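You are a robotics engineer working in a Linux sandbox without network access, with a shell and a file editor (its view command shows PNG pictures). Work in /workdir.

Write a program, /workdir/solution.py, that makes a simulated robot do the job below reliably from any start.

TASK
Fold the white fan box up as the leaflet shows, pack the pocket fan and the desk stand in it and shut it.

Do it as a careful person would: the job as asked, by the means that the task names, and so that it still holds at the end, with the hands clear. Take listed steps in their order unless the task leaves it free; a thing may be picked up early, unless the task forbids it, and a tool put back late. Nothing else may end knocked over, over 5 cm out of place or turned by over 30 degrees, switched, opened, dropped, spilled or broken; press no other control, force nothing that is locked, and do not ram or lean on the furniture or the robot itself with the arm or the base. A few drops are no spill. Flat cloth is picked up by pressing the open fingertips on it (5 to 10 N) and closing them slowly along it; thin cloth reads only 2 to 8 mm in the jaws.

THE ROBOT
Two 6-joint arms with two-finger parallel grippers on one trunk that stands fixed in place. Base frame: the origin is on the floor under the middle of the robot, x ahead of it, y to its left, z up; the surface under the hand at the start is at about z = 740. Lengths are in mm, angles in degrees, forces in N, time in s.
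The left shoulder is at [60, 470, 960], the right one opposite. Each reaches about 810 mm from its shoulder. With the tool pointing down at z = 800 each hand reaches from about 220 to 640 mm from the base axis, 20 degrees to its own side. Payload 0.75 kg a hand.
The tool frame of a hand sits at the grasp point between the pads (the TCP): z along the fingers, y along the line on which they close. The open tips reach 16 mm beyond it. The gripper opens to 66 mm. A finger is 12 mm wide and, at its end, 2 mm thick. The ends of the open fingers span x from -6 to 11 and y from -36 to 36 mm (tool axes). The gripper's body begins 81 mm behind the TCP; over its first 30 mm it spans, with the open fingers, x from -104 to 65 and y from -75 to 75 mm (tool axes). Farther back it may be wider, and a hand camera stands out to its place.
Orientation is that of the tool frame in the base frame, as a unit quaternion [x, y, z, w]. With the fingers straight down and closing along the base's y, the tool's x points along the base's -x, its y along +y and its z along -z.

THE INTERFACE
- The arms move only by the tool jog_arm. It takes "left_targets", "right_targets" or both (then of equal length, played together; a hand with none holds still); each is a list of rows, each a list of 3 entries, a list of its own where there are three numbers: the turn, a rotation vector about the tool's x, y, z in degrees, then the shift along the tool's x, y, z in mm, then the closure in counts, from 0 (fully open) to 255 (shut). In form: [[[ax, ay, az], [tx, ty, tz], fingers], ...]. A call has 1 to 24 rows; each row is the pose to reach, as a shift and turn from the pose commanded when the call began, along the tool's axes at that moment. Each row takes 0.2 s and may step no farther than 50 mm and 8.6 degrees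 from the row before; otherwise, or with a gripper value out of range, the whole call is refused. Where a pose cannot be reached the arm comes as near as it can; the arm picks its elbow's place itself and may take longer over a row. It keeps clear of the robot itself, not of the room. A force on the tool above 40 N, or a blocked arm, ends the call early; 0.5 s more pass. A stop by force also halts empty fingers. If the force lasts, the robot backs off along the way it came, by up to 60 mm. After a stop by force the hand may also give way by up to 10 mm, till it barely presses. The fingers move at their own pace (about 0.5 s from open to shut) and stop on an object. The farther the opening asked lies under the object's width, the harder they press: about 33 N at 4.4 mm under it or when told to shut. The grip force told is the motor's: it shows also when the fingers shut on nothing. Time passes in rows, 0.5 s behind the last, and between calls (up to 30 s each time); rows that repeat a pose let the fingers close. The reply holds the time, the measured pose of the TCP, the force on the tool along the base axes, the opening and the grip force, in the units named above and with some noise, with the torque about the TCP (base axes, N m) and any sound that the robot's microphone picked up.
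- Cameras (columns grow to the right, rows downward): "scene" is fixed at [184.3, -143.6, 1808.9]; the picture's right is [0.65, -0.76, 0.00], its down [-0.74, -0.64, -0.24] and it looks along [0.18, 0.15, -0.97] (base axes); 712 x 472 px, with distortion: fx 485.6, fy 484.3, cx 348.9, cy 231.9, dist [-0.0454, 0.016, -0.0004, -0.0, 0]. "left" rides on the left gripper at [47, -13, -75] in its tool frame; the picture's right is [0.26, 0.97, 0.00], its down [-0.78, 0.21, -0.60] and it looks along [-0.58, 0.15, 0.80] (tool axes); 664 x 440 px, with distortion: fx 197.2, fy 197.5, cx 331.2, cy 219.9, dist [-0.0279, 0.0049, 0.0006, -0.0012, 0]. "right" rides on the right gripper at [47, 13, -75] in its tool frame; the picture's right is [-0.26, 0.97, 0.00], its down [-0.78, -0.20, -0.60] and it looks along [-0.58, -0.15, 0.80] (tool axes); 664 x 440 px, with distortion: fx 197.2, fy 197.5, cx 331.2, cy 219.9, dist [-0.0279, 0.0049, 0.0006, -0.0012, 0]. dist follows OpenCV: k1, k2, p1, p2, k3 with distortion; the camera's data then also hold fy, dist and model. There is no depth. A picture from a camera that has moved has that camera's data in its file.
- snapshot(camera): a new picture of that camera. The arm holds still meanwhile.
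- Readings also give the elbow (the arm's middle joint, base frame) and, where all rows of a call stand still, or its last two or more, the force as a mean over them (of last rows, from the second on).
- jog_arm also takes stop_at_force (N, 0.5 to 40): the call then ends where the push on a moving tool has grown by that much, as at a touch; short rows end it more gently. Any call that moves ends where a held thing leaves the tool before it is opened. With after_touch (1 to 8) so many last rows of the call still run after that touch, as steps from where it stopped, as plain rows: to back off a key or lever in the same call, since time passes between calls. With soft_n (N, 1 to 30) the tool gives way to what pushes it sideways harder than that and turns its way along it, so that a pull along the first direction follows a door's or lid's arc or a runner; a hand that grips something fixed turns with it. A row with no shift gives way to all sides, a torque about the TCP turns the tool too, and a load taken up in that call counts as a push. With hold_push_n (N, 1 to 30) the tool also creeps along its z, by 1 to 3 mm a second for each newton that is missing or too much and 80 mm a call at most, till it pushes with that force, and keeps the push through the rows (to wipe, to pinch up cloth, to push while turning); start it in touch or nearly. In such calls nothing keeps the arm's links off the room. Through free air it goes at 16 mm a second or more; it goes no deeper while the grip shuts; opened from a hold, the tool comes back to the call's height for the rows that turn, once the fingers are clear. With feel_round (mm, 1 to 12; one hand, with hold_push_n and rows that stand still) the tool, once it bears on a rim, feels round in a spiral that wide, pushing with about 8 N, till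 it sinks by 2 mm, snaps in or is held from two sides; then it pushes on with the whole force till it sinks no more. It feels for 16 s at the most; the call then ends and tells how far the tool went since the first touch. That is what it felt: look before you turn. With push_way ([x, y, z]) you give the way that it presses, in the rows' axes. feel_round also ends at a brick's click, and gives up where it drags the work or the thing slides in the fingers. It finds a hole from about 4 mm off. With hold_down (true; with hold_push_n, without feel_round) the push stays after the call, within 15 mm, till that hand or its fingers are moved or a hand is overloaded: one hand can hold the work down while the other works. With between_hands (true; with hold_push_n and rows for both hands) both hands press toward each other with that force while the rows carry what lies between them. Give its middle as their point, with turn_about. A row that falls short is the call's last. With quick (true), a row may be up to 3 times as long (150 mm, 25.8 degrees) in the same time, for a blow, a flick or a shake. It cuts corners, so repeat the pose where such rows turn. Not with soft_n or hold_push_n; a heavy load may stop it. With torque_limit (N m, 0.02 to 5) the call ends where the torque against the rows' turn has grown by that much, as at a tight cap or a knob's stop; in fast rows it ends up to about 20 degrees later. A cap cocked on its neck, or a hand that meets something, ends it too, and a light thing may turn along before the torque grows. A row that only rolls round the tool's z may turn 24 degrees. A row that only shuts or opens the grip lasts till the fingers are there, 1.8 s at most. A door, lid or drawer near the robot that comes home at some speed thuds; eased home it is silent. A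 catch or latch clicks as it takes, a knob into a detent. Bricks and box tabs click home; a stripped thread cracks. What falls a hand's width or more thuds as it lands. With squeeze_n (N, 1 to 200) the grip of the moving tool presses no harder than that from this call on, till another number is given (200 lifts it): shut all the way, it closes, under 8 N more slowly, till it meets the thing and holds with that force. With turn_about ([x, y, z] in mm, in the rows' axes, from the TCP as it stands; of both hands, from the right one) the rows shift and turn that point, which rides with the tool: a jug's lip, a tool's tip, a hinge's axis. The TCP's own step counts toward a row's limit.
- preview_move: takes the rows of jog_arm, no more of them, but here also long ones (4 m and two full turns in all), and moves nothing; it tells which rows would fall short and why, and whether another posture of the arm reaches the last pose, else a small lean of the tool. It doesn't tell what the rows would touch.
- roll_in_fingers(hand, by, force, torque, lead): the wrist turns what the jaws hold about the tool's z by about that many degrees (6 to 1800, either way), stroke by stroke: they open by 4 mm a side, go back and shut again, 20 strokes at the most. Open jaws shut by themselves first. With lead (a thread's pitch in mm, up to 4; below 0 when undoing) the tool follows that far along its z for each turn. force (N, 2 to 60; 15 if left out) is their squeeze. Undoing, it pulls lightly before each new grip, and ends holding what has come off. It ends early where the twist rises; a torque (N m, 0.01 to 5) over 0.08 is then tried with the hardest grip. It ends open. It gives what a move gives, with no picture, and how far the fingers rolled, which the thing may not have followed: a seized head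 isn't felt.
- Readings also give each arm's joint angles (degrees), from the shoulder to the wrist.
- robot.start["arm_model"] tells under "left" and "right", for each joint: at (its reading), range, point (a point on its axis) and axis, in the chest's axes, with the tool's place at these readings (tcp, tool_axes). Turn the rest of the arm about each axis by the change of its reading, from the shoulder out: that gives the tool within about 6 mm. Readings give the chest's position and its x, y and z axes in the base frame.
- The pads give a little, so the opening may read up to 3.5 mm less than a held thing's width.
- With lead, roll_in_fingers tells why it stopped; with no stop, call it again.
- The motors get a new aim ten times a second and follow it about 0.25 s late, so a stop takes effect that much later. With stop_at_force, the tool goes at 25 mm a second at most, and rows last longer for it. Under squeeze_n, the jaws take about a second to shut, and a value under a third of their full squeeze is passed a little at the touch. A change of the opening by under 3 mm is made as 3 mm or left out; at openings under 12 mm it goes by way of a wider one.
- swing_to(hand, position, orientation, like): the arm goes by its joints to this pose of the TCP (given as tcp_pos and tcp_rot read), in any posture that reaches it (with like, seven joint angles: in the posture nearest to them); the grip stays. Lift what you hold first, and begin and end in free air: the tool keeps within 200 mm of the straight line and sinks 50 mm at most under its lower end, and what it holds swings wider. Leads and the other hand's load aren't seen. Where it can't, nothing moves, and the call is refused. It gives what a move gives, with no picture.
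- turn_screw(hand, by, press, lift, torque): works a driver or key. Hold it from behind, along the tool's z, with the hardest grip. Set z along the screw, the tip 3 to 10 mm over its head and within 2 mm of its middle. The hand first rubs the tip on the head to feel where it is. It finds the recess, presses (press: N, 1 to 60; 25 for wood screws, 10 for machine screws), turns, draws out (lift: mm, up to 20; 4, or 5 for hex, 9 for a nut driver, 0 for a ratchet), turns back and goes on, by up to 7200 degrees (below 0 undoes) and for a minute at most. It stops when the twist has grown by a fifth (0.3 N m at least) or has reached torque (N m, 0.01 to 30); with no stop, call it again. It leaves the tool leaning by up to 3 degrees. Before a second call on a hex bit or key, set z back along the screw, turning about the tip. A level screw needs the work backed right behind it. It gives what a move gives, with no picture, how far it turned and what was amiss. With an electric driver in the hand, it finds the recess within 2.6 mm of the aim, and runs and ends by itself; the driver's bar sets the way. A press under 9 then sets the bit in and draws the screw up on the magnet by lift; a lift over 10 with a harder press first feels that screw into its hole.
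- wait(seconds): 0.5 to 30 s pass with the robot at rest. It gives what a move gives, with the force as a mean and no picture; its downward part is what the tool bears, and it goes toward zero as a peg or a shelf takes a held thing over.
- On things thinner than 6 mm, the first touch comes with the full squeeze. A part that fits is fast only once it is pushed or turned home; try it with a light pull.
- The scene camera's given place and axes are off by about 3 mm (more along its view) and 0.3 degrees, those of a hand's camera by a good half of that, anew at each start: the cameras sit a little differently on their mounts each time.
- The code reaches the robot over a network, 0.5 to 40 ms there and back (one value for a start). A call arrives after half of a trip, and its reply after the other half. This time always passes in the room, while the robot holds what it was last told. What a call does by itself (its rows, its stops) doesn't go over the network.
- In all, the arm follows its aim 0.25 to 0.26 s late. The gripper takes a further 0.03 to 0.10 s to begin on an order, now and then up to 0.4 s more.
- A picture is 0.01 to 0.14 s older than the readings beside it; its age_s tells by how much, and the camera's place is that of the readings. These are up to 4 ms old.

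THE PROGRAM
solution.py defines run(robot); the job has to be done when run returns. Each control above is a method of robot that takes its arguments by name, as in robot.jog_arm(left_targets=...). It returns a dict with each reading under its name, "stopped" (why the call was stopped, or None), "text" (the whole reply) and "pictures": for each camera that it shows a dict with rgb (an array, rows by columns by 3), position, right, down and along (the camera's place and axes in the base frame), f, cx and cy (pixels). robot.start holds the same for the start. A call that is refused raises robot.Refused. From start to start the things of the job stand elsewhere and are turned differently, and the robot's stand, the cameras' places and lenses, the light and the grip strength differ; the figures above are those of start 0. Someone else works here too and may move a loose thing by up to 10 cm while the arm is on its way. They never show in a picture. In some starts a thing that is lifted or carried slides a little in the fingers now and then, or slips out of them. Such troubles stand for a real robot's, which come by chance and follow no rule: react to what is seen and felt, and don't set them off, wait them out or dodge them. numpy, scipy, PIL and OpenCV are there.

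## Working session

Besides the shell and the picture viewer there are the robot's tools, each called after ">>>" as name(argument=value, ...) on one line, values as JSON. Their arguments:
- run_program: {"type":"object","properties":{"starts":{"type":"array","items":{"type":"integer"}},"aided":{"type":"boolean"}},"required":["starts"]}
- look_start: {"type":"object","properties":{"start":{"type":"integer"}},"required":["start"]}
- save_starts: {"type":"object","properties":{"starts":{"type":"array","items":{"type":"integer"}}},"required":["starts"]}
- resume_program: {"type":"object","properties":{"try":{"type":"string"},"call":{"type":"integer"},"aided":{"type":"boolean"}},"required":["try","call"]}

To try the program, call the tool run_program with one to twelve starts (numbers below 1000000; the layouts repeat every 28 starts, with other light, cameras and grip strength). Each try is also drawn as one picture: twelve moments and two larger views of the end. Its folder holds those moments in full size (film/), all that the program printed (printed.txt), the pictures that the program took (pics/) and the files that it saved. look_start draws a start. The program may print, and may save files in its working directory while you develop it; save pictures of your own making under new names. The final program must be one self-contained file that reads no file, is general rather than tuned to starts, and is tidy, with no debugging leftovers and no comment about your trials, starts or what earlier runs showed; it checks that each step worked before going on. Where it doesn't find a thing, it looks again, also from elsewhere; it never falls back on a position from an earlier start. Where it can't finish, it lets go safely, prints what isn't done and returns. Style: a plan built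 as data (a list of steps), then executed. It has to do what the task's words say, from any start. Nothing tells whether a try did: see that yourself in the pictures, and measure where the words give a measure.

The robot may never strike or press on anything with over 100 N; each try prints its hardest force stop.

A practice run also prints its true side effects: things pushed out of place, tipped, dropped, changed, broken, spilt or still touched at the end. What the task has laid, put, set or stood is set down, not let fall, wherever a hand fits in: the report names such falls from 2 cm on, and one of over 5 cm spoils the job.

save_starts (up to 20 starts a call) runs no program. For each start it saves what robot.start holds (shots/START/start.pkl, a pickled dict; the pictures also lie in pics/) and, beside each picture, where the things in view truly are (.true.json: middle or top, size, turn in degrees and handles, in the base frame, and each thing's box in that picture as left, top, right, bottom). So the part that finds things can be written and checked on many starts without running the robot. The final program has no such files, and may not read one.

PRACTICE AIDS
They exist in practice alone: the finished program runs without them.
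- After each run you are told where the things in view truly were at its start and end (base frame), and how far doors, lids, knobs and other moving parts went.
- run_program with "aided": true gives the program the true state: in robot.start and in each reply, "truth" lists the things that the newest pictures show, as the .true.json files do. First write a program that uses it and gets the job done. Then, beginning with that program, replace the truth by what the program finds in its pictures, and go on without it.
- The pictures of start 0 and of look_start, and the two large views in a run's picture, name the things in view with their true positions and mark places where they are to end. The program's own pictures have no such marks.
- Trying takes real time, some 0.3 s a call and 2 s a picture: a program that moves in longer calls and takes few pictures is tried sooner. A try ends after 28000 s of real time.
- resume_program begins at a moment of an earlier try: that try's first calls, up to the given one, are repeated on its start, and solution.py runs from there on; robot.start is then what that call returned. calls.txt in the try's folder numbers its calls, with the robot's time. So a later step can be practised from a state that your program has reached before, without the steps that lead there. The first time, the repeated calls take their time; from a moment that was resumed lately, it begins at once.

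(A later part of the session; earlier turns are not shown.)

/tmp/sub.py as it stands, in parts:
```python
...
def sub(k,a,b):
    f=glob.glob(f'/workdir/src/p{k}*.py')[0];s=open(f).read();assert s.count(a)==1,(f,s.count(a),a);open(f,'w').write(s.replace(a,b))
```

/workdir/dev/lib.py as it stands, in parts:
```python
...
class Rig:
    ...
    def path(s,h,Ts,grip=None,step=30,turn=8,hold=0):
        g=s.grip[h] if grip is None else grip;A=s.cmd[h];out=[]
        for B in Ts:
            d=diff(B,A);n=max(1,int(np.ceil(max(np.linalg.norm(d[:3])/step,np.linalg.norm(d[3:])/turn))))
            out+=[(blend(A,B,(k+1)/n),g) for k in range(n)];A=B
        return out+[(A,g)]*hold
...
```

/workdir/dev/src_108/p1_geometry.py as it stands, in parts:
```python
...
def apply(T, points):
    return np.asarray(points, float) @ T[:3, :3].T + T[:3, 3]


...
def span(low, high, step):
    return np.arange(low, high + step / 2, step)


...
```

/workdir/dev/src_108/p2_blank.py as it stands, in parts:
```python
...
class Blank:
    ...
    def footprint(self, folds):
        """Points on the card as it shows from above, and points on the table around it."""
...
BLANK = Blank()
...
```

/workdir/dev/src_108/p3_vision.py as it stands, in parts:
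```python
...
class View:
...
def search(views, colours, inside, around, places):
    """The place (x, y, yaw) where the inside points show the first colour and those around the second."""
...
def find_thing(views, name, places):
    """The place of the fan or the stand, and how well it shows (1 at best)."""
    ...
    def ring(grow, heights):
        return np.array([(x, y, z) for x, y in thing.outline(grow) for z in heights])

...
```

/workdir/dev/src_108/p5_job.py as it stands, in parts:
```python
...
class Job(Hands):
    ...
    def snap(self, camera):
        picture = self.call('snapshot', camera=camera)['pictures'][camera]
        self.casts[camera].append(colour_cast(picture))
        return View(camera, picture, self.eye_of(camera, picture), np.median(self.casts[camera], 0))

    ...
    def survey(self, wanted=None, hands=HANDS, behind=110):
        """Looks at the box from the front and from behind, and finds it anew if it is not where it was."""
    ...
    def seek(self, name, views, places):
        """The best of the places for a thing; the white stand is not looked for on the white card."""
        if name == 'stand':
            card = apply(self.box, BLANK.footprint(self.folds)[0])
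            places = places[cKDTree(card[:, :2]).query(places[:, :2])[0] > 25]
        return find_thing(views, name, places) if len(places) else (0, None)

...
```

```bash
cd /workdir; sed -n 331,640p src/p6*.py; cat src/p7*.py
```

```text
    outside = max(inner_edge(job)[0] + 18, 130)
    job.go(left=[on_wall(outside, 125)])
    job.glance('left')
    job.go(left=[on_wall(outside, path[0].pose[2, 3])])
    job.follow(4, 6, left=path)
    return [on_wall(outside, 125)] + path


def crease_inner(job):
    """Bends the inner wall well over once, so that its crease gives way first when the wall is rolled."""
    path = lay_inner_over(job, 109)
    job.wait(4)
    job.go(step=10, left=[aim._replace(push=(0, 0, 0)) for aim in path[::-1]])
    job.folds.update(front=50, inner=55)
    job.lift_off('right')


def roll_front(job):
    """Rolls the inner wall down behind the ears, pinches it against the front wall and presses its tabs home."""
    def closing(rim, inner, force):
        (v, z), angle = on_inner(90, rim, inner, 42)
        return on_wall(v, z, force * unit(angle + 75), min(OPEN, outer - v))

    outer = 67 if job.folds['rim'] > 20 else 76
    if job.folds['front'] < 80:
        lay_inner_over(job, 123)
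        job.folds['rim'] = 30
        path = [closing(*k) for k in ((13, 120, 6), (13, 132, 7), (18, 136, 12), (30, 132, 16), (42, 128, 19), (52, 125, 21))]
        held = job.aimed('right')
        job.follow(4, left=path, right=[Aim(held, None, np.array([0, -.7 * aim.push[1], -19])) for aim in path])
    else:
        hold(job, 'right', *BASE_HOLDER)
        job.go(left=[on_wall(25, 100)])
        job.go(step=10, left=[on_wall(25, 10)])
    job.grip('left', 0, squeeze=28, rest=7)
    job.arms['left'].aim = job.arms['left'].angles
    job.go(rest=6, squeeze=13, left=[pushing(0, 0, 0)], right=[pushing(0, 0, -10)])
    if not 5 < job.arms['left'].width < 14:
        raise Trouble('the inner wall is not pinched against the front wall')
    job.folds.update(front=90, rim=58, inner=121)
    try:
        press_tabs_home(job)
    finally:
        job.folds['rim'] = job.folds['rim'] if 'front' in job.fixed else 33


def press_tabs_home(job):
    """With the left hand pinching the rolled wall, presses on its top, at last with both hands."""
    def right_at(z, v):
        return Aim(pose([-70, v, z], attitude(90, 26, -27)), 0)

    def press(right, left):
        job.go(rest=3, right=[pushing(0, 0, -right)], left=[pushing(0, 0, -left)])

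    clicks = job.clicks
    job.lift_off('right', height=80)
    job.go(right=[right_at(95, -10)._replace(width=OPEN)])
    job.glance('right')
    job.go(right=[right_at(80, -10)])
    for v in (57, 54, 60):
        job.go(right=[right_at(76, v)])
        job.go(step=6, right=[right_at(66, v), right_at(59, v)])
        for forces in ((10, 8), (18, 16), (24, 21), (27, 25), (29, 27), (29, 27), (29, 27)):
            if job.clicks == clicks:
                press(*forces)
        if job.clicks > clicks:
            break
        press(10, 8)
        job.go(step=6, left=[pushing(0, 0, 0)], right=[pushing(0, 0, 0), right_at(76, v)])
    else:
        raise Trouble('the tabs did not click home')
    job.fix(front=90, rim=90, inner=90)
    job.go(left=[pushing(0, 0, 0)])
    job.grip('left', 30)
    job.go(step=12, left=[job.risen('left', 70), Aim(pose([55, RIM_V - 2, 70], attitude(0, 5)), 0)], rest=2)
    job.go(step=5, left=[pose([55, RIM_V - 2, RIM_Z], attitude(0, 5))])
    for forces in ((25, 12), (27, 20), (27, 23)):
        press(*forces)
    job.lift_off(*HANDS)


# ---------------------------------------------------------------- packing

# The hand, where it grips along the thing and how high, the width there, and how far the folding
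# needs the table on that hand's side.
Packing = namedtuple('Packing', 'hand grip_at height width room')
PACKING = {'fan': Packing('left', 12, 6, 30, 220), 'stand': Packing('right', 0, 6, 46, 290)}
# How far before and above its grip a hand stops to look at the thing.
APPROACH = (45, 110), (15, 62), (0, 28)
FLAP_V = 52


def take(job, name, least_lean=15):
    """Grips a thing where it lies; returns the hand's pose in the thing's frame."""
    (hand, grip_at, height, width, _), arm = PACKING[name], job.arms[PACKING[name].hand]

    def grasp_at(facing, lean):
        return pose([grip_at, 0, height], attitude(facing - job.places[name][2], lean))

    def near(back, up, facing, lean):
        return pose([*(-back * unit(facing)), up]) @ level(*job.places[name]) @ grasp_at(facing, lean)

    def still_there(back, up):
        job.go(np.eye(4), **{hand: [Aim(near(back, up, *way), OPEN)]})
        return job.still_lies(name, hand, close=up < 50)

    for _ in range(5):
        facings = [wrap(job.places[name][2] + 20, 90) - 20] if name == 'fan' else [50, 75, 20, 100, 125, 150]
        ways = [(facing, lean) for lean in span(least_lean, 50, 5) for facing in facings]
        job.go(**{hand: [job.risen(hand, 110)]})
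        way = next((way for way in ways if job.can_pass(hand, [near(*at, *way) for at in (*APPROACH, (0, 0), (0, 110))])), ways[0])
        if all(still_there(*at) for at in APPROACH):
            break
    else:
        raise Trouble(f'the {name} does not stay in one place')
    grasp, frame = grasp_at(*way), level(*job.places[name])
    job.go(frame, step=15, **{hand: [pose([0, 0, 26]) @ grasp]})
    job.settle(hand)
    job.go(frame, step=10, **{hand: [grasp]})
    job.grip(hand, 0, squeeze=25, rest=7)
    if abs(arm.width - width + 1.5) > 5:
        raise Trouble(f'the {name} is not between the fingers')
    return grasp


def set_down(job, name, goal):
    """Lowers a held thing till it stands, lets it go and lifts the hand; goal is the hand's pose."""
    hand, width = PACKING[name].hand, PACKING[name].width
    job.go(step=8, **{hand: [pose([0, 0, 1]) @ goal, pushing(0, 0, -4)]})
    if job.arms[hand].width < width - 8:
        raise Slipped(f'the {name} has slipped out')
    job.go(rest=3, squeeze=200, **{hand: [Aim(None, width + 9, (0, 0, 0))]})
    job.go(step=15, **{hand: [pose([0, 0, 80]) @ goal]})


def make_room(job):
    """Moves the fan and the stand outward if they lie where the blank is to be folded."""
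    for name, (hand, *_, room) in PACKING.items():
        if (SIDE[hand] * outline_of(name, job.places[name])[:, 1]).min() < room + (hand == 'left') * place_for(job, FAR)[1]:
            grasp = take(job, name)
            x, _, yaw = job.places[name]
            place = np.array([np.clip(x, 330, 480), SIDE[hand] * 390, yaw])
            goal = inv(job.box) @ level(*place) @ grasp
            job.go(step=15, **{hand: [job.risen(hand, grasp[2, 3] + 12), pose([0, 0, 12]) @ goal]})
            set_down(job, name, goal)
            job.places[name] = place


def put_in(job, name, grasp, place):
    hand, goal = PACKING[name].hand, level(*place, CARD) @ grasp
    job.go(np.eye(4), step=45, **{OTHER[hand]: [PARKED[OTHER[hand]]]})
    job.go(step=15, **{hand: [job.risen(hand, 85)]})
    job.go(step=20, **{hand: [pose([0, 0, 75]) @ goal]})
    job.glance(hand)
    set_down(job, name, goal)
    job.places[name] = place_of(job.box @ level(*place, 0))


def beside_handle(fan):
    """The middle (u, v) of the room between the fan's handle and the flap's way, and that room's width."""
    u = 45 * np.sign(unit(fan[2])[0])
    edge = fan[1] + (u - fan[0]) * np.tan(np.radians(fan[2])) + 15 / abs(unit(fan[2])[0])
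    return (u, (edge + FLAP_V) / 2), FLAP_V - edge


def pack_fan(job):
    """Lays the fan in the box aslant, with its handle toward the back, so that the stand fits beside it."""
    grasp = take(job, 'fan')
    put_in(job, 'fan', grasp, (-14, -19, -13) if grasp[0, 0] < 0 else (14, -19, 193))
    near = job.places['fan'] + grid(span(-40, 40, 10), span(-40, 40, 10), span(-30, 30, 15))
    score, job.places['fan'] = find_thing(job.survey(), 'fan', near)
    job.packed_fan = place_of(inv(job.box) @ level(*job.places['fan']))
    u, v, _ = outline_of('fan', job.packed_fan).T
    if score < .3 or np.abs(u).max() > 112 or v.min() < -63 or v.max() > FLAP_V or beside_handle(job.packed_fan)[1] < 54:
        raise Trouble('the fan does not lie in its place in the box')


def pack_stand(job, facing=80):
    spot = beside_handle(job.packed_fan)[0]
    lean = job.lean_for('right', 15, lambda lean: [pose([*spot, z], attitude(facing, lean)) for z in (8, 90)])
    grasp = take(job, 'stand', lean)
    put_in(job, 'stand', grasp, (*spot, facing + 180 - place_of(grasp)[2]))


# ---------------------------------------------------------------- shutting

def on_lid(back, lid, r, depth):
    """(v, z) of the point r along the lid from its crease and depth toward its inside, and that inward way."""
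    inward = unit(90 - back - lid)
    return (-64.1, HALF) + 52.9 * unit(180 - back) + r * unit(180 - back - lid) + depth * inward, inward


def hold_rim(job):
    hold(job, 'left', -10, RIM_V + 3, lean=50, force=20, width=30, height=RIM_Z - 1)
    job.go(left=[pushing(0, -2, -20)])


def raise_back(job, peak=65):
    """Takes the near wing and lifts the lid by it, so that the back wall stays bent a little."""
    def at(back, depth=15, width=None, force=0):
        point, inward = on_lid(back, 0, 46 + (depth - 15) * min(1, 55 / depth) - 3, depth)
        lean = min(job.folds['near wing'], 102) - 90
        R = turn([-back, 0, 0]) @ turn([0, lean, 0]) @ attitude(90, 35)
        return Aim(pose([-122 + depth * np.tan(np.radians(lean)), *point], R), width, (0, *(force * inward)))

    hold_rim(job)
    back = job.folds['back']
    job.go(right=[at(back, 110, OPEN)])
    job.glance('right')
    job.go(right=[at(back, 55, 28)])
    job.go(step=8, right=[at(back, 15)])
    job.grip('right', 0, squeeze=25, rest=5)
    job.go(step=8, swing=4, rest=2, right=[at(a, force=2.5) for a in span(back + 5, peak + 5 * job.attempt, 5)])
    job.wait(8)
    job.go(step=10, right=[at(a) for a in np.linspace(peak, .55 * peak, 4)])
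    job.grip('right', 28)
    job.go(step=15, right=[at(.55 * peak, 55), at(.55 * peak, 90)])
    job.folds['back'] = 25
    job.go(step=12, left=[pushing(0, 0, 0), job.risen('left', 120)])


def behind_lid(back, lid, push=(0, 0), lean=55):
    """The right hand's fingertips on the outside of the lid; under its end while it is still low."""
    R = attitude(90, lean)
    if back + lid < 58:
        point = on_lid(back, lid, 119.6, -HALF)[0] + 30 * unit(lean - 103) + 9.4 * R[1:, 0]
    else:
        r = np.interp(back + lid, [58, 90], [82, 60])
        point = on_lid(back, lid, r, -HALF - TIP_HALF * abs(unit(180 - back - lid - lean)[1]))[0]
    return Aim(pose([-10, *point], R), 50, np.r_[0, push])


def before_box(v, z):
    return pose([-10, v, z], attitude(-90, 50))


def shoehorn(v, z, force=0):
    """The left hand tilted so that the outer face of one finger stands upright, with its tip at (v, z)."""
    return Aim(finger_at((-10, v, z), attitude(0, 5, -27), -1, 40), 40, np.r_[0, force * unit(195)])


def flap_tip(lid, flap):
    return on_lid(90, lid, 118.2, 0)[0] + 44.5 * unit(90 - lid - flap)


def tip_lid_over(job, last=56):
    """Pushes the back wall up and the lid over, till a push from above keeps it so without the left hand."""
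    back, lid = job.folds['back'], job.folds['lid']
    hold_rim(job)
    start = behind_lid(back, lid).pose
    job.go(right=[Aim(pose([0, v, z]) @ start, 50) for v, z in ((-70, max(180 - start[2, 3], 0)), (-70, 0), (-12, 0))])
    job.go(step=10, right=[behind_lid(a, lid, 2.5 * unit(90 - a - lid)) for a in np.linspace(back, 90, 9)])
    job.follow(5, 8, right=[behind_lid(90, a, 5.5 * unit(-a)) for a in np.linspace(max(lid, 8), last, 6)])
    job.go(rest=1, left=[pushing(0, 0, -18)], right=[pushing(0, 1.5, -5.5)])
    job.go(step=12, left=[pushing(0, 0, -force) for force in (12, 7, 3, 0)] + [
        before_box(v, z) for v, z in ((75, 66), (115, 90), (110, 145))])
    job.folds['back'] = 90
    job.watch('left', {'lid': last + 1})


def tuck_flap(job, bent=110):
    """Bends the flap in by its edge with a left finger, and lowers the lid till the flap has slid down it into the box."""
    lid, flap = job.folds['lid'], job.folds['flap']
    offset = inv(job.box) @ job.arms['right'].tip() @ inv(behind_lid(90, lid).pose)

    def lead(stages, most=6):
        tips = [flap_tip(at, angle) + (3, np.interp(angle, [flap, bent], [-14, -11])) for at, angle, _ in stages]
        right = [behind_lid(90, at, force * unit(-at) + (2, 0)) for at, _, force in stages]
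        job.follow({'left': (0, 7, 3), 'right': (0, 6, most)}, left=[shoehorn(v, max(z, 47), 6.5) for v, z in tips],
                   right=[aim._replace(pose=offset @ aim.pose) for aim in right])

    v, z = flap_tip(lid, flap)
    job.go(left=[shoehorn(v + 30, z + 10), shoehorn(v + 14, z - 10)])
    job.go(step=5, left=[shoehorn(v + 3, z - 14)])
    low = np.clip(lid, 56, 62)
    lead([(low, angle, 7.5) for angle in (*np.linspace(flap + 10, bent, 6), bent)], most=0)
    if job.aimed('left')[1, 3] - (inv(job.box) @ job.arms['left'].tip())[1, 3] < -4:
        raise Trouble('the flap does not bend in')
    lead([(angle, bent, 8) for angle in np.linspace(low + 3, 68, 3)])
    if job.arms['left'].lag()[2] < -8:
        raise Trouble('the finger that guides the flap stands on the front wall')
    lead([(angle, bent, force) for angle, force in ((70, 9), (72, 10), (75, 11), (75, 11))])
    job.go(step=4, left=[shoehorn(54, 52), shoehorn(62, 62), shoehorn(70, 72)])
    job.go(left=[before_box(110, 145)], right=[pushing(0, 1, -7)])
    job.watch('left', {'lid': 89, 'flap': 90}, {'lid': 75, 'flap': 98}, {'lid': 75, 'flap': 65})
    if job.folds['back'] + job.folds['lid'] < 170 and job.folds['flap'] < 82:
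        raise Trouble('the flap is not behind the front wall')


def lid_is_home(job):
    return 'flap' in job.fixed and job.folds['back'] + job.folds['lid'] > 174


def shut_lid(job):
    job.fixed.discard('flap')
    if job.folds['back'] + job.folds['lid'] < 165:
        tip_lid_over(job)
        tuck_flap(job)
    else:
        job.go(right=[behind_lid(90, 50)])
    job.go(step=4, right=[behind_lid(90, 92, (0, -8), 45)])
    job.go(rest=3, right=[pushing(0, 0, -16)])
    job.wait(6)
    job.lift_off('right', height=150)
    job.folds.update(back=88, lid=94)
    job.fix(flap=85)
    job.wait(5)

# ---------------------------------------------------------------- the plan

# wanted: the least angle that each hinge is to keep; a step is tried again till they do, and may at last miss by slack.
Step = namedtuple('Step', 'what action station wanted slack check', defaults=(None, {}, 0, None))


def hinge_step(what, action, station, name, least, slack, **options):
    return Step(what.format(name), partial(action, name=name, **options), station, {name: least}, slack)


PLAN = [
    Step('find the blank, the fan and the stand', get_bearings),
    Step('make room for the blank', make_room),
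    hinge_step('fold the {} up', fold_panel, FAR, 'far side', 85, 4),
    hinge_step('fold the {} up', fold_panel, NEAR, 'near side', 85, 4),
    *[hinge_step('fold the {} in', fold_ear, MIDDLE, name, 78, 6, peak=150) for name in EARS[:2]],
    *[hinge_step('fold the {} in', fold_ear, MIDDLE, name, 85, 5, peak=159) for name in EARS[2:]],
    *[hinge_step('square the {}', square_side, FRONT, name, 84, 3) for name in ('far side', 'near side')],
    hinge_step('lift the {} wall', fold_panel, FRONT, 'inner', 22, 4),
    Step('fold the front wall up', raise_front, FRONT, {'front': 35}, 5),
    Step('crease the inner wall', crease_inner, FRONT, {'front': 35, 'inner': 46}, 6),
    Step('roll the inner wall over till its tabs click', roll_front, FRONT, {'front': 85, 'rim': 85, 'inner': 85}),
    hinge_step('fold the {} in', fold_panel, FRONT, 'far wing', 89, 3),
    hinge_step('fold the {} in', fold_panel, TURNED, 'near wing', 89, 3),
    hinge_step('crease the {}', fold_panel, FREE, 'flap', 52, 10, bend=wring_over, enough=11),
    Step('pack the fan', pack_fan, FREE),
    Step('pack the stand', pack_stand, FREE),
    Step('lift the back wall', raise_back, FREE, {'back': 16}, 4),
    Step('shut the lid', shut_lid, FREE, {'back': 80, 'lid': 80}, check=lid_is_home)]
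TRIES = 4


def let_go(job):
    """Takes the load off both hands, opens them, draws them back and parks them."""
    def relax(hand):
        arm = job.arms[hand]
        return [pushing(0, 0, 0)] + [Aim(width=OPEN if arm.grip_force > 1 or arm.width > 10 else None)] * 5

    def draw_back(hand):
        return [job.aimed(hand) @ pose([0, 0, -np.clip(130 - job.aimed(hand)[2, 3], 0, 80)])]

    for path in (relax, draw_back, lambda hand: [job.risen(hand, 170)]):
        for hands in (HANDS, HANDS[:1], HANDS[1:]):
            with suppress(Trouble):
                job.go(step=12, squeeze=200, **{hand: path(hand) for hand in hands})
                if hands == HANDS:
                    break
    for hand in HANDS:
        with suppress(Trouble):
            job.swing(hand, PARKED[hand])


def as_wanted(job, step, slack=0):
    return all(job.folds[name] >= least - slack for name, least in step.wanted.items()) and (not step.check or step.check(job))


def carry_out(job, step):
    """Does a step and looks at the outcome, again if need be; returns what is amiss in the end."""
    amiss, behind = None, 270 if any(BLANK.hangs_on(name, 'back') for name in step.wanted) else 110
    for job.attempt in range(TRIES):
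        try:
            if amiss and job.calibrated:
                job.survey(step.wanted, behind=behind)
            if step.wanted and as_wanted(job, step):
                return None
            if step.station:
                bring_to(job, step.station)
            step.action(job)
            job.survey(step.wanted, behind=behind)
            if as_wanted(job, step, step.slack * (job.attempt > 1)):
                return None
            amiss = ', '.join(f'the {name} stands at {job.folds[name]:.0f} degrees' for name in step.wanted)
        except (Trouble, np.linalg.LinAlgError) as trouble:
            amiss = str(trouble)
            let_go(job)
    return amiss


def run(robot):
    job = Job(robot)
    for number, step in enumerate(PLAN):
        amiss = carry_out(job, step)
        if amiss:
            print(f'Could not {step.what}: {amiss}.')
            print('Not done: ' + '; '.join(later.what for later in PLAN[number:]) + '.')
            break
    else:
        print('The box is folded, packed and shut.')
    let_go(job)
```

```bash
cd /workdir; cat dev/fan58.py; cat dev/camstats.py; cat dev/dry2.py; cat dev/go; ls dev; ls runs | tail -8; ls shots | head -80
```

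```text
import sys,json,glob;sys.path.insert(0,'/workdir/dev')
from newlib import *
m=load()
def pic(f):
    p=json.load(open(f[:-3]+'json'));p['rgb']=cv2.imread(f)[...,::-1].copy();return p
run=sys.argv[1];casts={};ims=[]
for f in sorted(glob.glob(f'runs/{run}/pics/*.png'))[3:25]:
    cam=f.split('_')[-1][:-4];p=pic(f);c=m.colour_cast(p);casts.setdefault(cam,[]).append(c);n=int(f.split('/')[-1][:3])
    print(n,cam,c.round(3))
    if n in map(int,sys.argv[2:]):
        v=m.View(cam,p,m.camera_pose(p),np.median(casts[cam],0))
        ims+=[p['rgb'][:440,:664],(np.dstack([v.colours['purple'],v.colours['wood']*.4,v.dark])*255).astype(np.uint8)[:440,:664]]
sheet(ims,cols=2)
import sys,pickle,glob;sys.path.insert(0,'/workdir/dev')
import numpy as np,cv2
rows=[]
for s in sorted(int(d.split('/')[-1]) for d in glob.glob('shots/*')):
    st=pickle.load(open(f'shots/{s}/start.pkl','rb'));o=[]
    for c in('scene','left','right'):
        im=st['pictures'][c]['rgb'].astype(np.float32);b=cv2.GaussianBlur(im,(0,0),1.5)+8
        w=np.log(b[...,0]/b[...,2]);wood=(w>.3)&(w<.75)&(b[...,1]>45)
        g=np.median(b[...,1][wood])-8 if wood.sum()>300 else 0
        noise=np.median(np.abs((im-cv2.GaussianBlur(im,(0,0),1.2))[...,1][wood]))*1.5 if wood.sum()>300 else 0
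        o+=[g,np.median(w[wood]) if wood.sum()>300 else 0,100*(im[...,1]>=250).mean(),noise]
    a=st['arm_model']['left'];rows.append([s]+o+list(np.array(a['point'][1])+st['chest position'])+[st['pictures']['left']['f'],st['pictures']['scene']['f']])
R=np.array(rows);np.set_printoptions(precision=2,suppress=True,linewidth=200)
for q in(0,5,50,95,100):print(q,np.percentile(R[:,1:],q,axis=0))
for k,c in enumerate(('scene','left','right')):
    i=np.argsort(R[:,1+4*k]);print(c,'dark',[(int(R[j,0]),int(R[j,1+4*k])) for j in i[:5]],'bright',[(int(R[j,0]),int(R[j,1+4*k]),int(R[j,3+4*k])) for j in i[::-1][:9]])
    i=np.argsort(-R[:,4+4*k]/R[:,1+4*k].clip(1));print('   noisy',[(int(R[j,0]),round(R[j,4+4*k],1)) for j in i[:4]])
import sys;sys.path.insert(0,'/workdir/dev')
from newlib import *
m=load()
class R:
    start=pickle.load(open('/workdir/shots/21/start.pkl','rb'))
class Dry(m.Job):
    def call(s,c,**a):
        for x in s.arms.values():x.angles=x.aim;x.width=66*(1-x.closure/255) if x.closure<250 else s.held
        return dict(stopped=None,text='')
    def play(s,rows,**o):
        for h,r in rows.items():
            a=s.arms[h];a.ordered,a.closure=r[-1]
            for T,c in r:
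                t=m.apply(T,[0,0,16.5])
                if t[2]<790:s.minx=min(s.minx,t[0])
            s.mine=min(s.mine,a.aim[2])
        s.call('')
    def swing(s,h,T):a=s.arms[h];a.angles=a.solve(T,a.angles);a.let_be()
    def glance(s,h):pass
    def locate(s,*a):pass
    def snap(s,c):return None
    def survey(s,changed=(),hands=m.HANDS,behind=110):
        s.go(step=40,**{h:[s.risen(h,150),m.Aim(m.pose([0,110 if h=='left' else -behind,170],m.attitude(-90*m.SIDE[h],27)),66)] for h in hands})
    def lean_for(s,h,least,*a):
        l=super().lean_for(h,least,*a);s.extra=max(s.extra,l-least);return l
if __name__=='__main__':
  for y in map(float,sys.argv[1:]):
    j=Dry(R());j.places={'fan':np.array([450,350,30.]),'stand':np.array([400,-350,0.])};m.find_thing=lambda v,n,p:(1,j.places[n]);o=[];j.park()
    for k,st in enumerate(m.PLAN[1:],1):
        if st.station:j.box=m.level(st.station.x+(8 if st.station is not m.NEAR else 0),y,st.station.yaw)
        j.minx=999;j.mine=99;j.extra=0;j.held={12:9,16:29,17:45}.get(k,2)
        try:j.survey();st.action(j);o.append(f'{k}:x{j.minx:.0f}e{j.mine:.0f}'+(f'+{j.extra:.0f}' if j.extra else ''))
        except m.Trouble as t:o.append(f'{k}:{t}');j.park()
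    print(y,*o)
#!/bin/bash
# dev/go ARGS : thin solution; prints the call number for resume
cd /workdir
printf "import sys; sys.path.insert(0,'/workdir/dev')\nimport harness\ndef run(robot): harness.main(robot, $1)\n" > solution.py
python3 - "$1" <<'P'
import sys,glob,pickle
sys.path.insert(0,'/workdir/dev')
a=eval('dict('+sys.argv[1]+')')
import newlib;newlib.load()
if a.get('resume'):
    for r in a['resume'].split():
        for f in sorted(glob.glob(f"/workdir/runs/{r}*/state{a['first']}.pkl")):print(f.split('/')[-2],pickle.load(open(f,'rb'))['n'])
P
__pycache__
blank_top.npy
cal2.py
cal3.py
cal4.py
camstats.py
chains.pkl
cmdfit.py
core.py
corner_variant.py
dry.py
dry2.py
e14
ev.py
exp12.py
exp13.py
exp14.py
exp15.py
f
fan58.py
fing.py
go
harness.py
jl.py
leaf.py
lg.py
lib.py
look.py
maps.py
mont.py
newlib.py
o
ops.py
pinches.py
s
show.py
src_085
src_089
src_093
src_098
src_108
sub.py
v
vis.py
w
110_start26
110_start27
111_start27
112_start27
113_start26
114_start56
114_start57
114_start58
0
1
10
100
101
102
103
104
105
106
107
108
109
11
110
111
112
113
114
115
116
117
118
119
12
120
121
122
123
124
125
126
127
128
129
13
130
131
132
133
134
135
136
137
138
139
14
15
16
17
18
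19
2
20
21
22
23
24
25
26
27
28
29
3
30
31
32
33
34
35
36
37
38
39
4
5
6
7
8
9
```

```bash
cd /workdir; ulimit -v 2500000; export OMP_NUM_THREADS=1; ls runs/114_start58/pics | grep png | head -40 | tr '\n' ' '; python3 dev/fan58.py 114_start58 6 17 18 20 2>&1 | tail -24; cat dev/newlib.py; cat dev/harness.py
```

```text
000_left.png 000_right.png 000_scene.png 003_scene.png 005_left.png 007_left.png 010_left.png 012_left.png 015_left.png 017_left.png 021_right.png 023_right.png 026_right.png 028_right.png 031_right.png 033_right.png 037_left.png 038_scene.png 040_left.png 041_scene.png 043_left.png 044_scene.png 046_left.png 047_scene.png 049_right.png 050_scene.png 053_right.png 054_scene.png 057_right.png 058_scene.png 061_right.png 062_scene.png 072_scene.png 074_left.png 077_right.png 079_left.png 081_left.png 084_left.png 086_left.png 088_left.png 3 scene [1.1 1.  0.9]
5 left [1. 1. 1.]
7 left [1. 1. 1.]
10 left [1. 1. 1.]
12 left [1. 1. 1.]
15 left [1. 1. 1.]
17 left [1. 1. 1.]
21 right [1.  1.  0.9]
23 right [1.  1.  0.9]
26 right [1.  1.  0.9]
28 right [1.  1.  0.9]
31 right [1.  1.  0.9]
33 right [1.  1.  0.9]
37 left [1. 1. 1.]
38 scene [1.1 1.  0.9]
40 left [1. 1. 1.]
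41 scene [1.1 1.  0.9]
43 left [1. 1. 1.]
44 scene [1.1 1.  0.9]
46 left [1. 1. 1.]
47 scene [1.1 1.  0.9]
49 right [1. 1. 1.]
import sys,glob,pickle,json,time
import numpy as np,cv2
np.set_printoptions(precision=1,suppress=True,linewidth=200)
def load(parts='1234567'):
    import types
    m=types.ModuleType('job');sys.modules['job']=m
    for f in sorted(glob.glob('/workdir/src/p*.py')):
        if f.split('/')[-1][1] in parts:exec(compile(open(f).read(),f,'exec'),m.__dict__)
    return m
TRUTH={'front wall':'front','wall top':'rim','inner wall':'inner','back wall':'back','lid':'lid','lid flap':'flap'}
for a,b in(('left','far'),('right','near')):
    TRUTH.update({a+' side':b+' side',a+' front ear':b+' front ear',a+' back ear':b+' back ear',a+' lid wing':b+' wing'})
def truth_folds(tr):return {TRUTH[t['name'][14:]]:t['now'] for t in tr or [] if t['name'][14:] in TRUTH and 'now' in t}
def truth_of(tr,n):
    t=[t for t in tr or [] if t['name']==n]
    return np.array([*t[0]['centre'][:2],(t[0]['yaw']+(180 if 'box' in n else 0)+180)%360-180]) if t else None
def short(n):
    w=n.split()
    return n if len(w)==1 else w[0][0].upper()+''.join(x[0] for x in w[1:])
def sheet(ims,out='/tmp/m.png',cols=3):
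    h=max(i.shape[0] for i in ims);w=max(i.shape[1] for i in ims);W=np.zeros((h*((len(ims)+cols-1)//cols),w*cols,3),np.uint8)
    for k,i in enumerate(ims):W[h*(k//cols):h*(k//cols)+i.shape[0],w*(k%cols):w*(k%cols)+i.shape[1]]=i
    cv2.imwrite(out,W[...,::-1])
def overlay(m,v,eye,box,folds,S=2,size=(640,400),edges=True,tag=''):
    im=cv2.resize(v.picture['rgb'],None,fx=S,fy=S,interpolation=cv2.INTER_CUBIC)
    if edges:
        for p in v.edges[False]:
            y,x=int(p[1]*S+S/2),int(p[0]*S+S/2)
            if 0<=y<im.shape[0] and 0<=x<im.shape[1]:im[y,x]=(0,0,255)
    pts,loc,pan,n,miss,found=v.match(m.inv(box)@eye,m.BLANK.frames(folds),2.5);px=v.project(loc)
    for p,f in zip(px,found):cv2.circle(im,(int(p[0]*S+S/2),int(p[1]*S+S/2)),1,(0,200,0) if f else(255,0,0),-1)
    c=(px.max(0)+px.min(0))/2*S if len(px) else np.array(im.shape[1::-1])/2
    im=cv2.getRectSubPix(im,size,tuple(map(float,c)))
    if v.camera!='scene':im=im[::-1,::-1].copy()
    cv2.putText(im,tag,(4,14),0,.5,(255,255,0));return im
"""Dev wrapper: runs src/p*.py with logging, saved states and pictures."""
import sys,os,traceback;sys.path.insert(0,'/workdir/dev')
from newlib import *
class Proxy:
    def __init__(s,robot,n=0):
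        s.robot=robot;s.start=robot.start;s.Refused=robot.Refused;s.n=n;s.out=open('out.txt','a',buffering=1);s.job=None;s.truth={};s.seen={};s.log=[];s.tags=[]
        s.note(robot.start)
    def say(s,*a):print(s.n,*a,file=s.out)
    def note(s,r):
        for t in r.get('truth') or []:s.truth[t['name']]=t
    def __getattr__(s,k):
        def f(**a):
            try:r=getattr(s.robot,k)(**a)
            except s.Refused as e:s.say('!! refused',k,str(e)[:200]);raise
            s.n+=1;s.note(r);s.last=r
            for l in r['text'].split('\n'):
                if not l.startswith(('left_','right_','time','chest','left joints','right joints','taken','stops so')) and l.strip():s.say('>>',l[:200])
            return r
        return f
    def tline(s):
        tr=list(s.truth.values());o=[];b=s.truth.get('white fan box')
        if not b:return ''
        o.append('| %d,%d,%d,%d'%(*b['centre'],truth_of(tr,'white fan box')[2])+(f" tilt{b['tilt']}" if b['tilt'] else ''))
        for n,a in truth_folds(tr).items():
            if abs(a-s.seen.get(n,0))>=1.5:o.append(f'{short(n)}={a:.0f}');s.seen[n]=a
        for n in('pocket fan','desk stand'):
            if n in s.truth:
                c=np.array(s.truth[n]['centre'])
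                if np.abs(c-s.seen.get(n,0)).max()>3:o.append(f"{n.split()[1]}@{c.astype(int)}{s.truth[n]['yaw']:.0f}"+(f" tilt{s.truth[n]['tilt']}" if s.truth[n]['tilt'] else ''));s.seen[n]=c
        return ' '.join(o)
def instrument(m,P):
    f=lambda x,p=0:','.join(f'{v:.{p}f}' for v in x)
    def where():
        st=[x for x in traceback.extract_stack() if '/src/p' in x.filename and x.filename.split('/')[-1][1] in '567' and x.name not in('go','press','<lambda>','<listcomp>')]
        return f'{st[-1].name}:{st[-1].lineno}' if st else ''
    call=m.Hands.call
    def call2(s,control,**a):
        r=call(s,control,**a)
        if control not in('snapshot','preview_move'):
            I=m.inv(s.box);hs=[h for h in m.HANDS if h+'_targets' in a or a.get('hand')==h]
            P.say('.',where(),*[f"{h[0]}:{f((I@s.arms[h].tip())[:3,3],1)} e{f(-I[:3,:3]@s.arms[h].lag(),1)} w{s.arms[h].width:.0f} p{f(I[:3,:3]@s.arms[h].push)} F{f(I[:3,:3]@r[h+'_ft_force'])}" for h in hs],P.tline())
        return r
    m.Hands.call=call2
    snap=m.Job.snap
    def snap2(s,c):
        v=snap(s,c);p=dict(v.picture);p['rgb']=cv2.imencode('.png',p['rgb'])[1]
        os.makedirs('shots',exist_ok=True)
        pickle.dump(dict(n=P.n,cam=c,pic=p,eye=v.eye,cast=np.median(s.casts[c],0),box=s.box,folds=dict(s.folds),truth=list(P.truth.values()),where=where(),angles={h:a.angles for h,a in s.arms.items()},places=dict(s.places)),open(f'shots/{P.n:04d}.pkl','wb'))
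        return v
    m.Job.snap=snap2
    def fits(name):
        g=getattr(m,name)
        def h(*a,**k):
            r=g(*a,**k);P.fit=r;return r
        setattr(m,name,h)
    fits('fit_card')
    def wrap(name):
        g=getattr(m.Job,name)
        def h(s,*a,**k):
            B=s.box
            try:return g(s,*a,**k)
            finally:
                tr=list(P.truth.values());tb=truth_of(tr,'white fan box');tf=truth_folds(tr);ch=list(a[0]) if name=='survey' and a else ['back','lid','flap'] if name=='watch' else []
                P.say(name,a[0] if name!='survey' else '',f(m.place_of(s.box),1),'d',f(m.place_of(m.inv(B)@s.box),1),f'n{P.fit.found} s{P.fit.share:.2f}','err '+f(m.place_of(s.box)-tb,1) if tb is not None else '',
                      *([f"{short(n)}{'*'*(n in ch)}={v:.0f}"+(f'/{tf[n]:.0f}' if n in tf else '') for n,v in s.folds.items() if n in ch or abs(v-tf.get(n,v))>3] if name!='glance' else []))
        setattr(m.Job,name,h)
    wrap('survey');wrap('glance');wrap('watch')
    ft=m.find_thing
    def ft2(v,n,p):
        r=ft(v,n,p);t=truth_of(list(P.truth.values()),{'fan':'pocket fan','stand':'desk stand'}[n]);P.say('find',n,len(v),f'{r[0]:.2f}',f(r[1]),'' if t is None else 'true '+f(t));return r
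    m.find_thing=ft2
    cal=m.Job.calibrate
    def cal2(s,x):
        r=cal(s,x);P.say('cal',r,*[f(a.offsets,1) for a in s.arms.values()]);return r
    m.Job.calibrate=cal2
    ti=m.Trouble.__init__
    def ti2(s,*a):
        ti(s,*a)
        if not any(x.name=='reaches' for x in traceback.extract_stack()):P.say('!! trouble',where(),*a)
    m.Trouble.__init__=ti2
def main(robot,resume=None,first=0,last=99,exp=None):
    m=load();n=0
    os.system('cat /workdir/src/p*.py > program.py')
    if resume:
        here=os.path.basename(os.getcwd());k=here.split('_start')[-1] if '_start' in here else ''
        fs=[f for r in resume.split() for f in glob.glob(f'/workdir/runs/{r}*/state{first}.pkl')]
        sts=[pickle.load(open(f,'rb')) for f in fs]
        near=lambda st:sum(np.abs(st['job']['arms'][h].angles-np.array(robot.start[h+'_joint angles'])[m.JOINTS]).sum() for h in m.HANDS)
        st=min(sts,key=near);n=st['n'];assert near(st)<3,near(st)
    P=Proxy(robot,n);instrument(m,P)
    if resume:job=m.Job.__new__(m.Job);job.__dict__.update(st['job']);job.robot=P;job.__dict__.setdefault('seen',dict(job.folds));P.truth={**st['truth'],**P.truth}
    else:job=m.Job(P)
    def keep(k):pickle.dump(dict(n=P.n,truth=P.truth,job={a:b for a,b in job.__dict__.items() if a!='robot'}),open(f'state{k}.pkl','wb'))
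    try:
        if exp:return exp(m,job,P)
        for k,step in list(enumerate(m.PLAN))[first:last+1]:
            keep(k);P.say(f'== {k} {step.what}');amiss=m.carry_out(job,step)
            if amiss:P.say('!! FAILED',amiss);break
        else:keep(k+1);P.say('== DONE')
        if last==99:m.let_go(job)
    except Exception:P.say('!! CRASH',traceback.format_exc()[-900:])
```

```bash
cd /workdir; ulimit -v 2500000; export OMP_NUM_THREADS=1; python3 dev/fan58.py 114_start58 37 38 40 >/dev/null 2>&1
```

```text
(no output)
```

View /tmp/m.png

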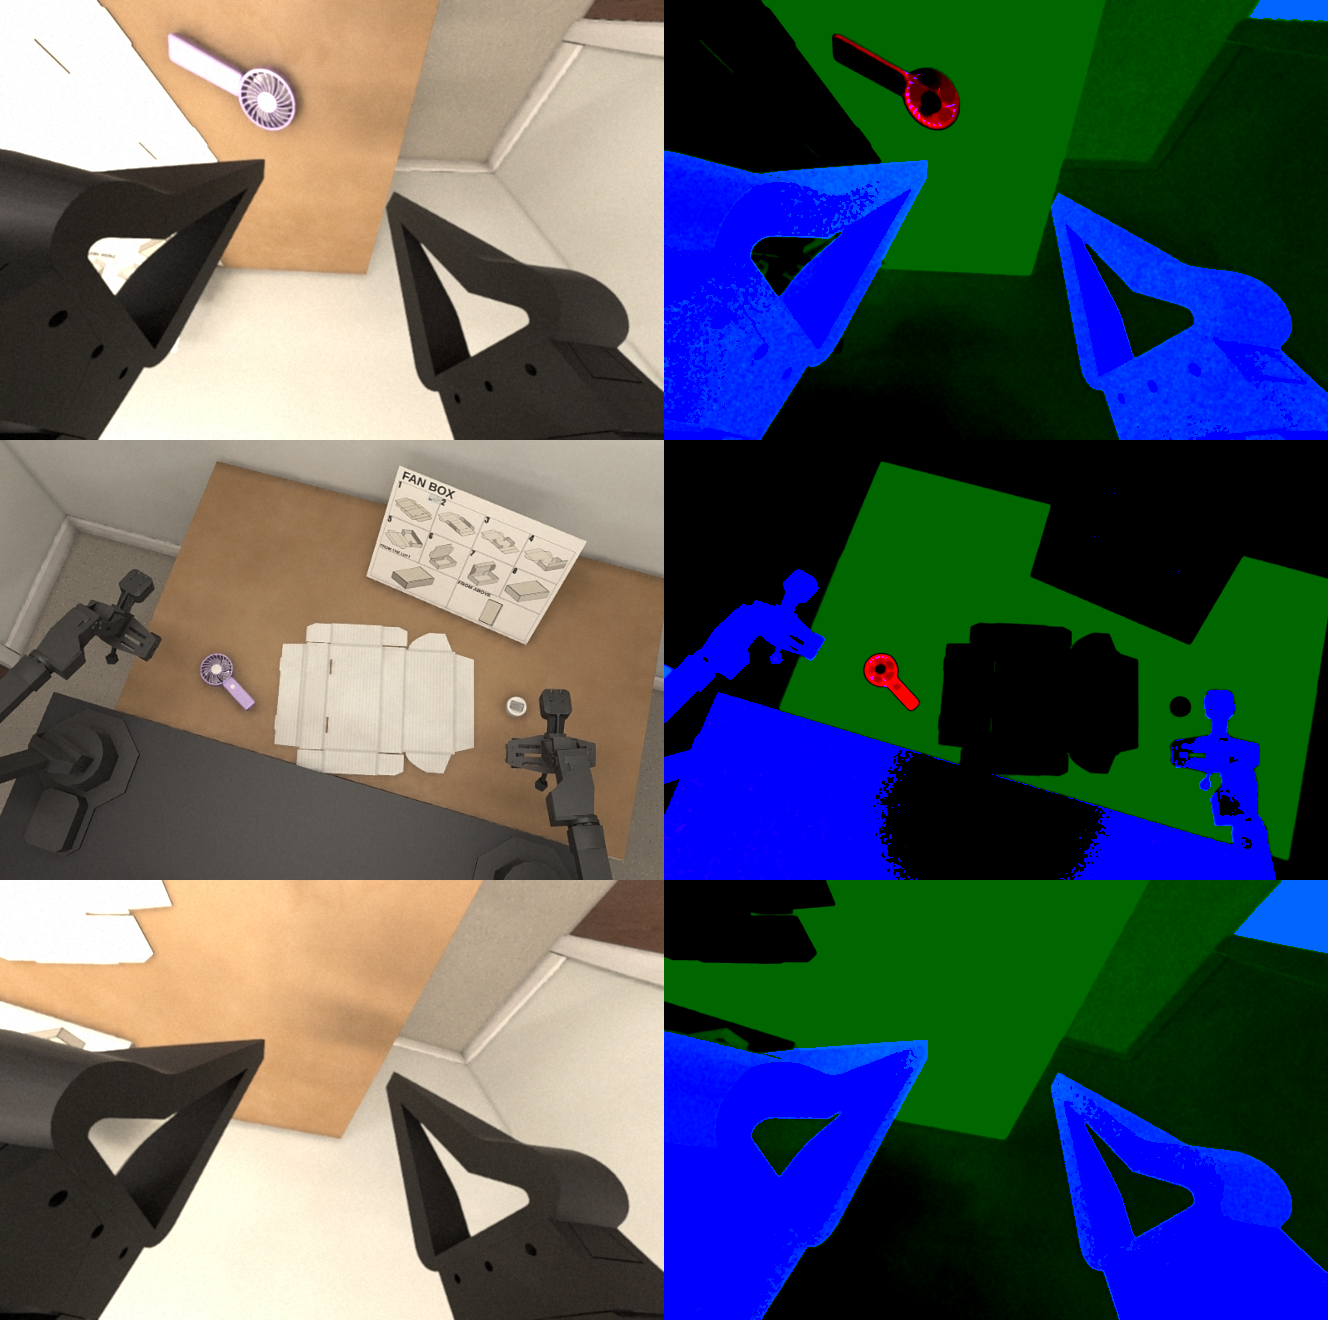

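```bash
cd /workdir; cp -r src dev/src_114; cat dev/sub.py; python3 - <<'E'
import sys;sys.path.insert(0,'dev')
from sub import sub
sub(2,"""Thing = namedtuple('Thing', 'colours outline height turns clear_score')
THINGS = {'fan': Thing(('purple', 'not purple'), fan_outline, 22, span(0, 345, 15), .6),
          'stand': Thing(('white', 'wood'), stand_outline, 17, [0], .7)}
""","""# looks: pairs of a colour of the thing and of what is around it; glare turns the purple fan pale.
Thing = namedtuple('Thing', 'looks outline height turns clear_score')
PURPLE, PALE, WHITE = ('purple', 'not purple'), ('pale', 'wood'), ('white', 'wood')
THINGS = {'fan': Thing((PURPLE, PALE), fan_outline, 22, span(0, 345, 15), .6),
          'stand': Thing((WHITE,), stand_outline, 17, [0], .7)}
""")
sub(3,"""        grille = cv2.getStructuringElement(cv2.MORPH_ELLIPSE, (5, 5) if camera == 'scene' else (13, 13))
        purple = cv2.morphologyEx(purple.astype(np.float32), cv2.MORPH_CLOSE, grille)
        self.dark = (light < .55) | ((light < .72) & (warmth < .15))
        self.colours = {'purple': purple, 'not purple': (1 - purple) * ~self.dark,
                        'white': np.clip((.3 - warmth) * 5, 0, 1) * (light > .9) * (1 - purple),
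                        'wood': np.clip((warmth - .1) * 5, 0, 1) * (light > .3)}
""","""        white = np.clip((.3 - warmth) * 5, 0, 1) * (light > .9)
        grille = cv2.getStructuringElement(cv2.MORPH_ELLIPSE, (5, 5) if camera == 'scene' else (13, 13))
        purple, pale = (cv2.morphologyEx(mask.astype(np.float32), cv2.MORPH_CLOSE, grille)
                        for mask in (purple, np.maximum(purple, white)))
        glare = picture['rgb'][..., 2] > 240
        self.dark = (light < .55) | ((light < .72) & (warmth < .15))
        self.colours = {'purple': purple, 'not purple': (1 - purple) * ~self.dark * ~glare, 'pale': pale,
                        'white': white * (1 - purple), 'wood': np.clip((warmth - .1) * 5, 0, 1 - pale) * (light > .3)}
""")
sub(3,"""search(views, ('white', 'wood'), *BLANK""","""search(views, WHITE, *BLANK""")
sub(3,"def find_thing(views, name, places):","def find_thing(views, name, colours, places):")
sub(3,"score, place = search(views, thing.colours, ring(-6","score, place = search(views, colours, ring(-6")
sub(3,"place = search(views, thing.colours, ring(-1","place = search(views, colours, ring(-1")
sub(5,'''        """The best of the places for a thing; the white stand is not looked for on the white card."""
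        if name == 'stand':
            card = apply(self.box, BLANK.footprint(self.folds)[0])
            places = places[cKDTree(card[:, :2]).query(places[:, :2])[0] > 25]
        return find_thing(views, name, places) if len(places) else (0, None)
''','''        """The best of the places for a thing; on the white card, only a purple one can be told."""
        card = apply(self.box, BLANK.footprint(self.folds)[0])
        off_card = places[cKDTree(card[:, :2]).query(places[:, :2])[0] > 25]
        finds = [find_thing(views, name, colours, places if colours == PURPLE or not len(off_card) else off_card)
                 for colours in THINGS[name].looks]
        return max(finds, key=lambda find: find[0])
''')
sub(5,"""            score, place = self.seek(name, views + [self.snap('scene')] * (k == 0), places)
""","""            score, place = self.seek(name, views + ([] if k else [self.snap('scene')]), places)
""")
sub(6,"find_thing(job.survey(), 'fan', near)","find_thing(job.survey(), 'fan', PURPLE, near)")
E
sed -i "s/def ft2(v,n,p):/def ft2(v,n,c,p):/; s/r=ft(v,n,p);/r=ft(v,n,c,p);/; s/P.say('find',n,len(v)/P.say('find',n,c[0],len(v)/" dev/harness.py
ls -d runs/*/shots | wc -l; ls -d runs/1*/shots | tr '\n' ' '; grep -h "find fan" runs/110_start26/out.txt runs/10[5-9]*/out.txt | head -30; df -h /workdir | tail -1
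```

```text
import glob
def sub(k,a,b):
    f=glob.glob(f'/workdir/src/p{k}*.py')[0];s=open(f).read();assert s.count(a)==1,(f,s.count(a),a);open(f,'w').write(s.replace(a,b))
64
runs/100_start4/shots runs/101_start10/shots runs/101_start11/shots runs/101_start12/shots runs/101_start6/shots runs/101_start8/shots runs/101_start9/shots runs/102_start6/shots runs/103_start6/shots runs/104_start11/shots runs/104_start13/shots runs/104_start15/shots runs/104_start17/shots runs/104_start18/shots runs/104_start19/shots runs/104_start20/shots runs/104_start23/shots runs/105_start13/shots runs/106_start13/shots runs/108_start12/shots runs/108_start23/shots runs/108_start24/shots runs/108_start25/shots runs/108_start26/shots runs/108_start27/shots runs/109_start23/shots runs/110_start24/shots runs/110_start25/shots runs/110_start26/shots runs/110_start27/shots runs/111_start27/shots runs/112_start27/shots runs/113_start26/shots 32 find fan 2 0.62 358,375,19 true 359,373,18
579 find fan 1 0.97 359,375,18 true 359,373,18
581 find fan 1 0.80 361,376,18 true 359,373,18
583 find fan 1 0.55 372,377,20 true 359,373,18
599 find fan 3 0.78 389,6,-1 true 389,2,-1
32 find fan 2 0.94 411,321,198 true 417,321,-161
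32 find fan 2 0.84 459,478,45 true 458,481,44
32 find fan 2 0.67 429,396,21 true 439,398,20
32 find fan 2 0.91 396,262,183 true 391,262,-177
32 find fan 2 0.66 359,376,18 true 359,373,18
32 find fan 2 0.87 381,239,12 true 373,242,13
558 find fan 1 0.96 461,478,44 true 458,481,44
560 find fan 1 0.80 461,479,44 true 458,481,44
562 find fan 1 0.78 469,489,40 true 458,481,44
579 find fan 3 0.71 388,7,-2 true 384,9,-2
/dev/vda        252G  7.9G   74G  10% /
```

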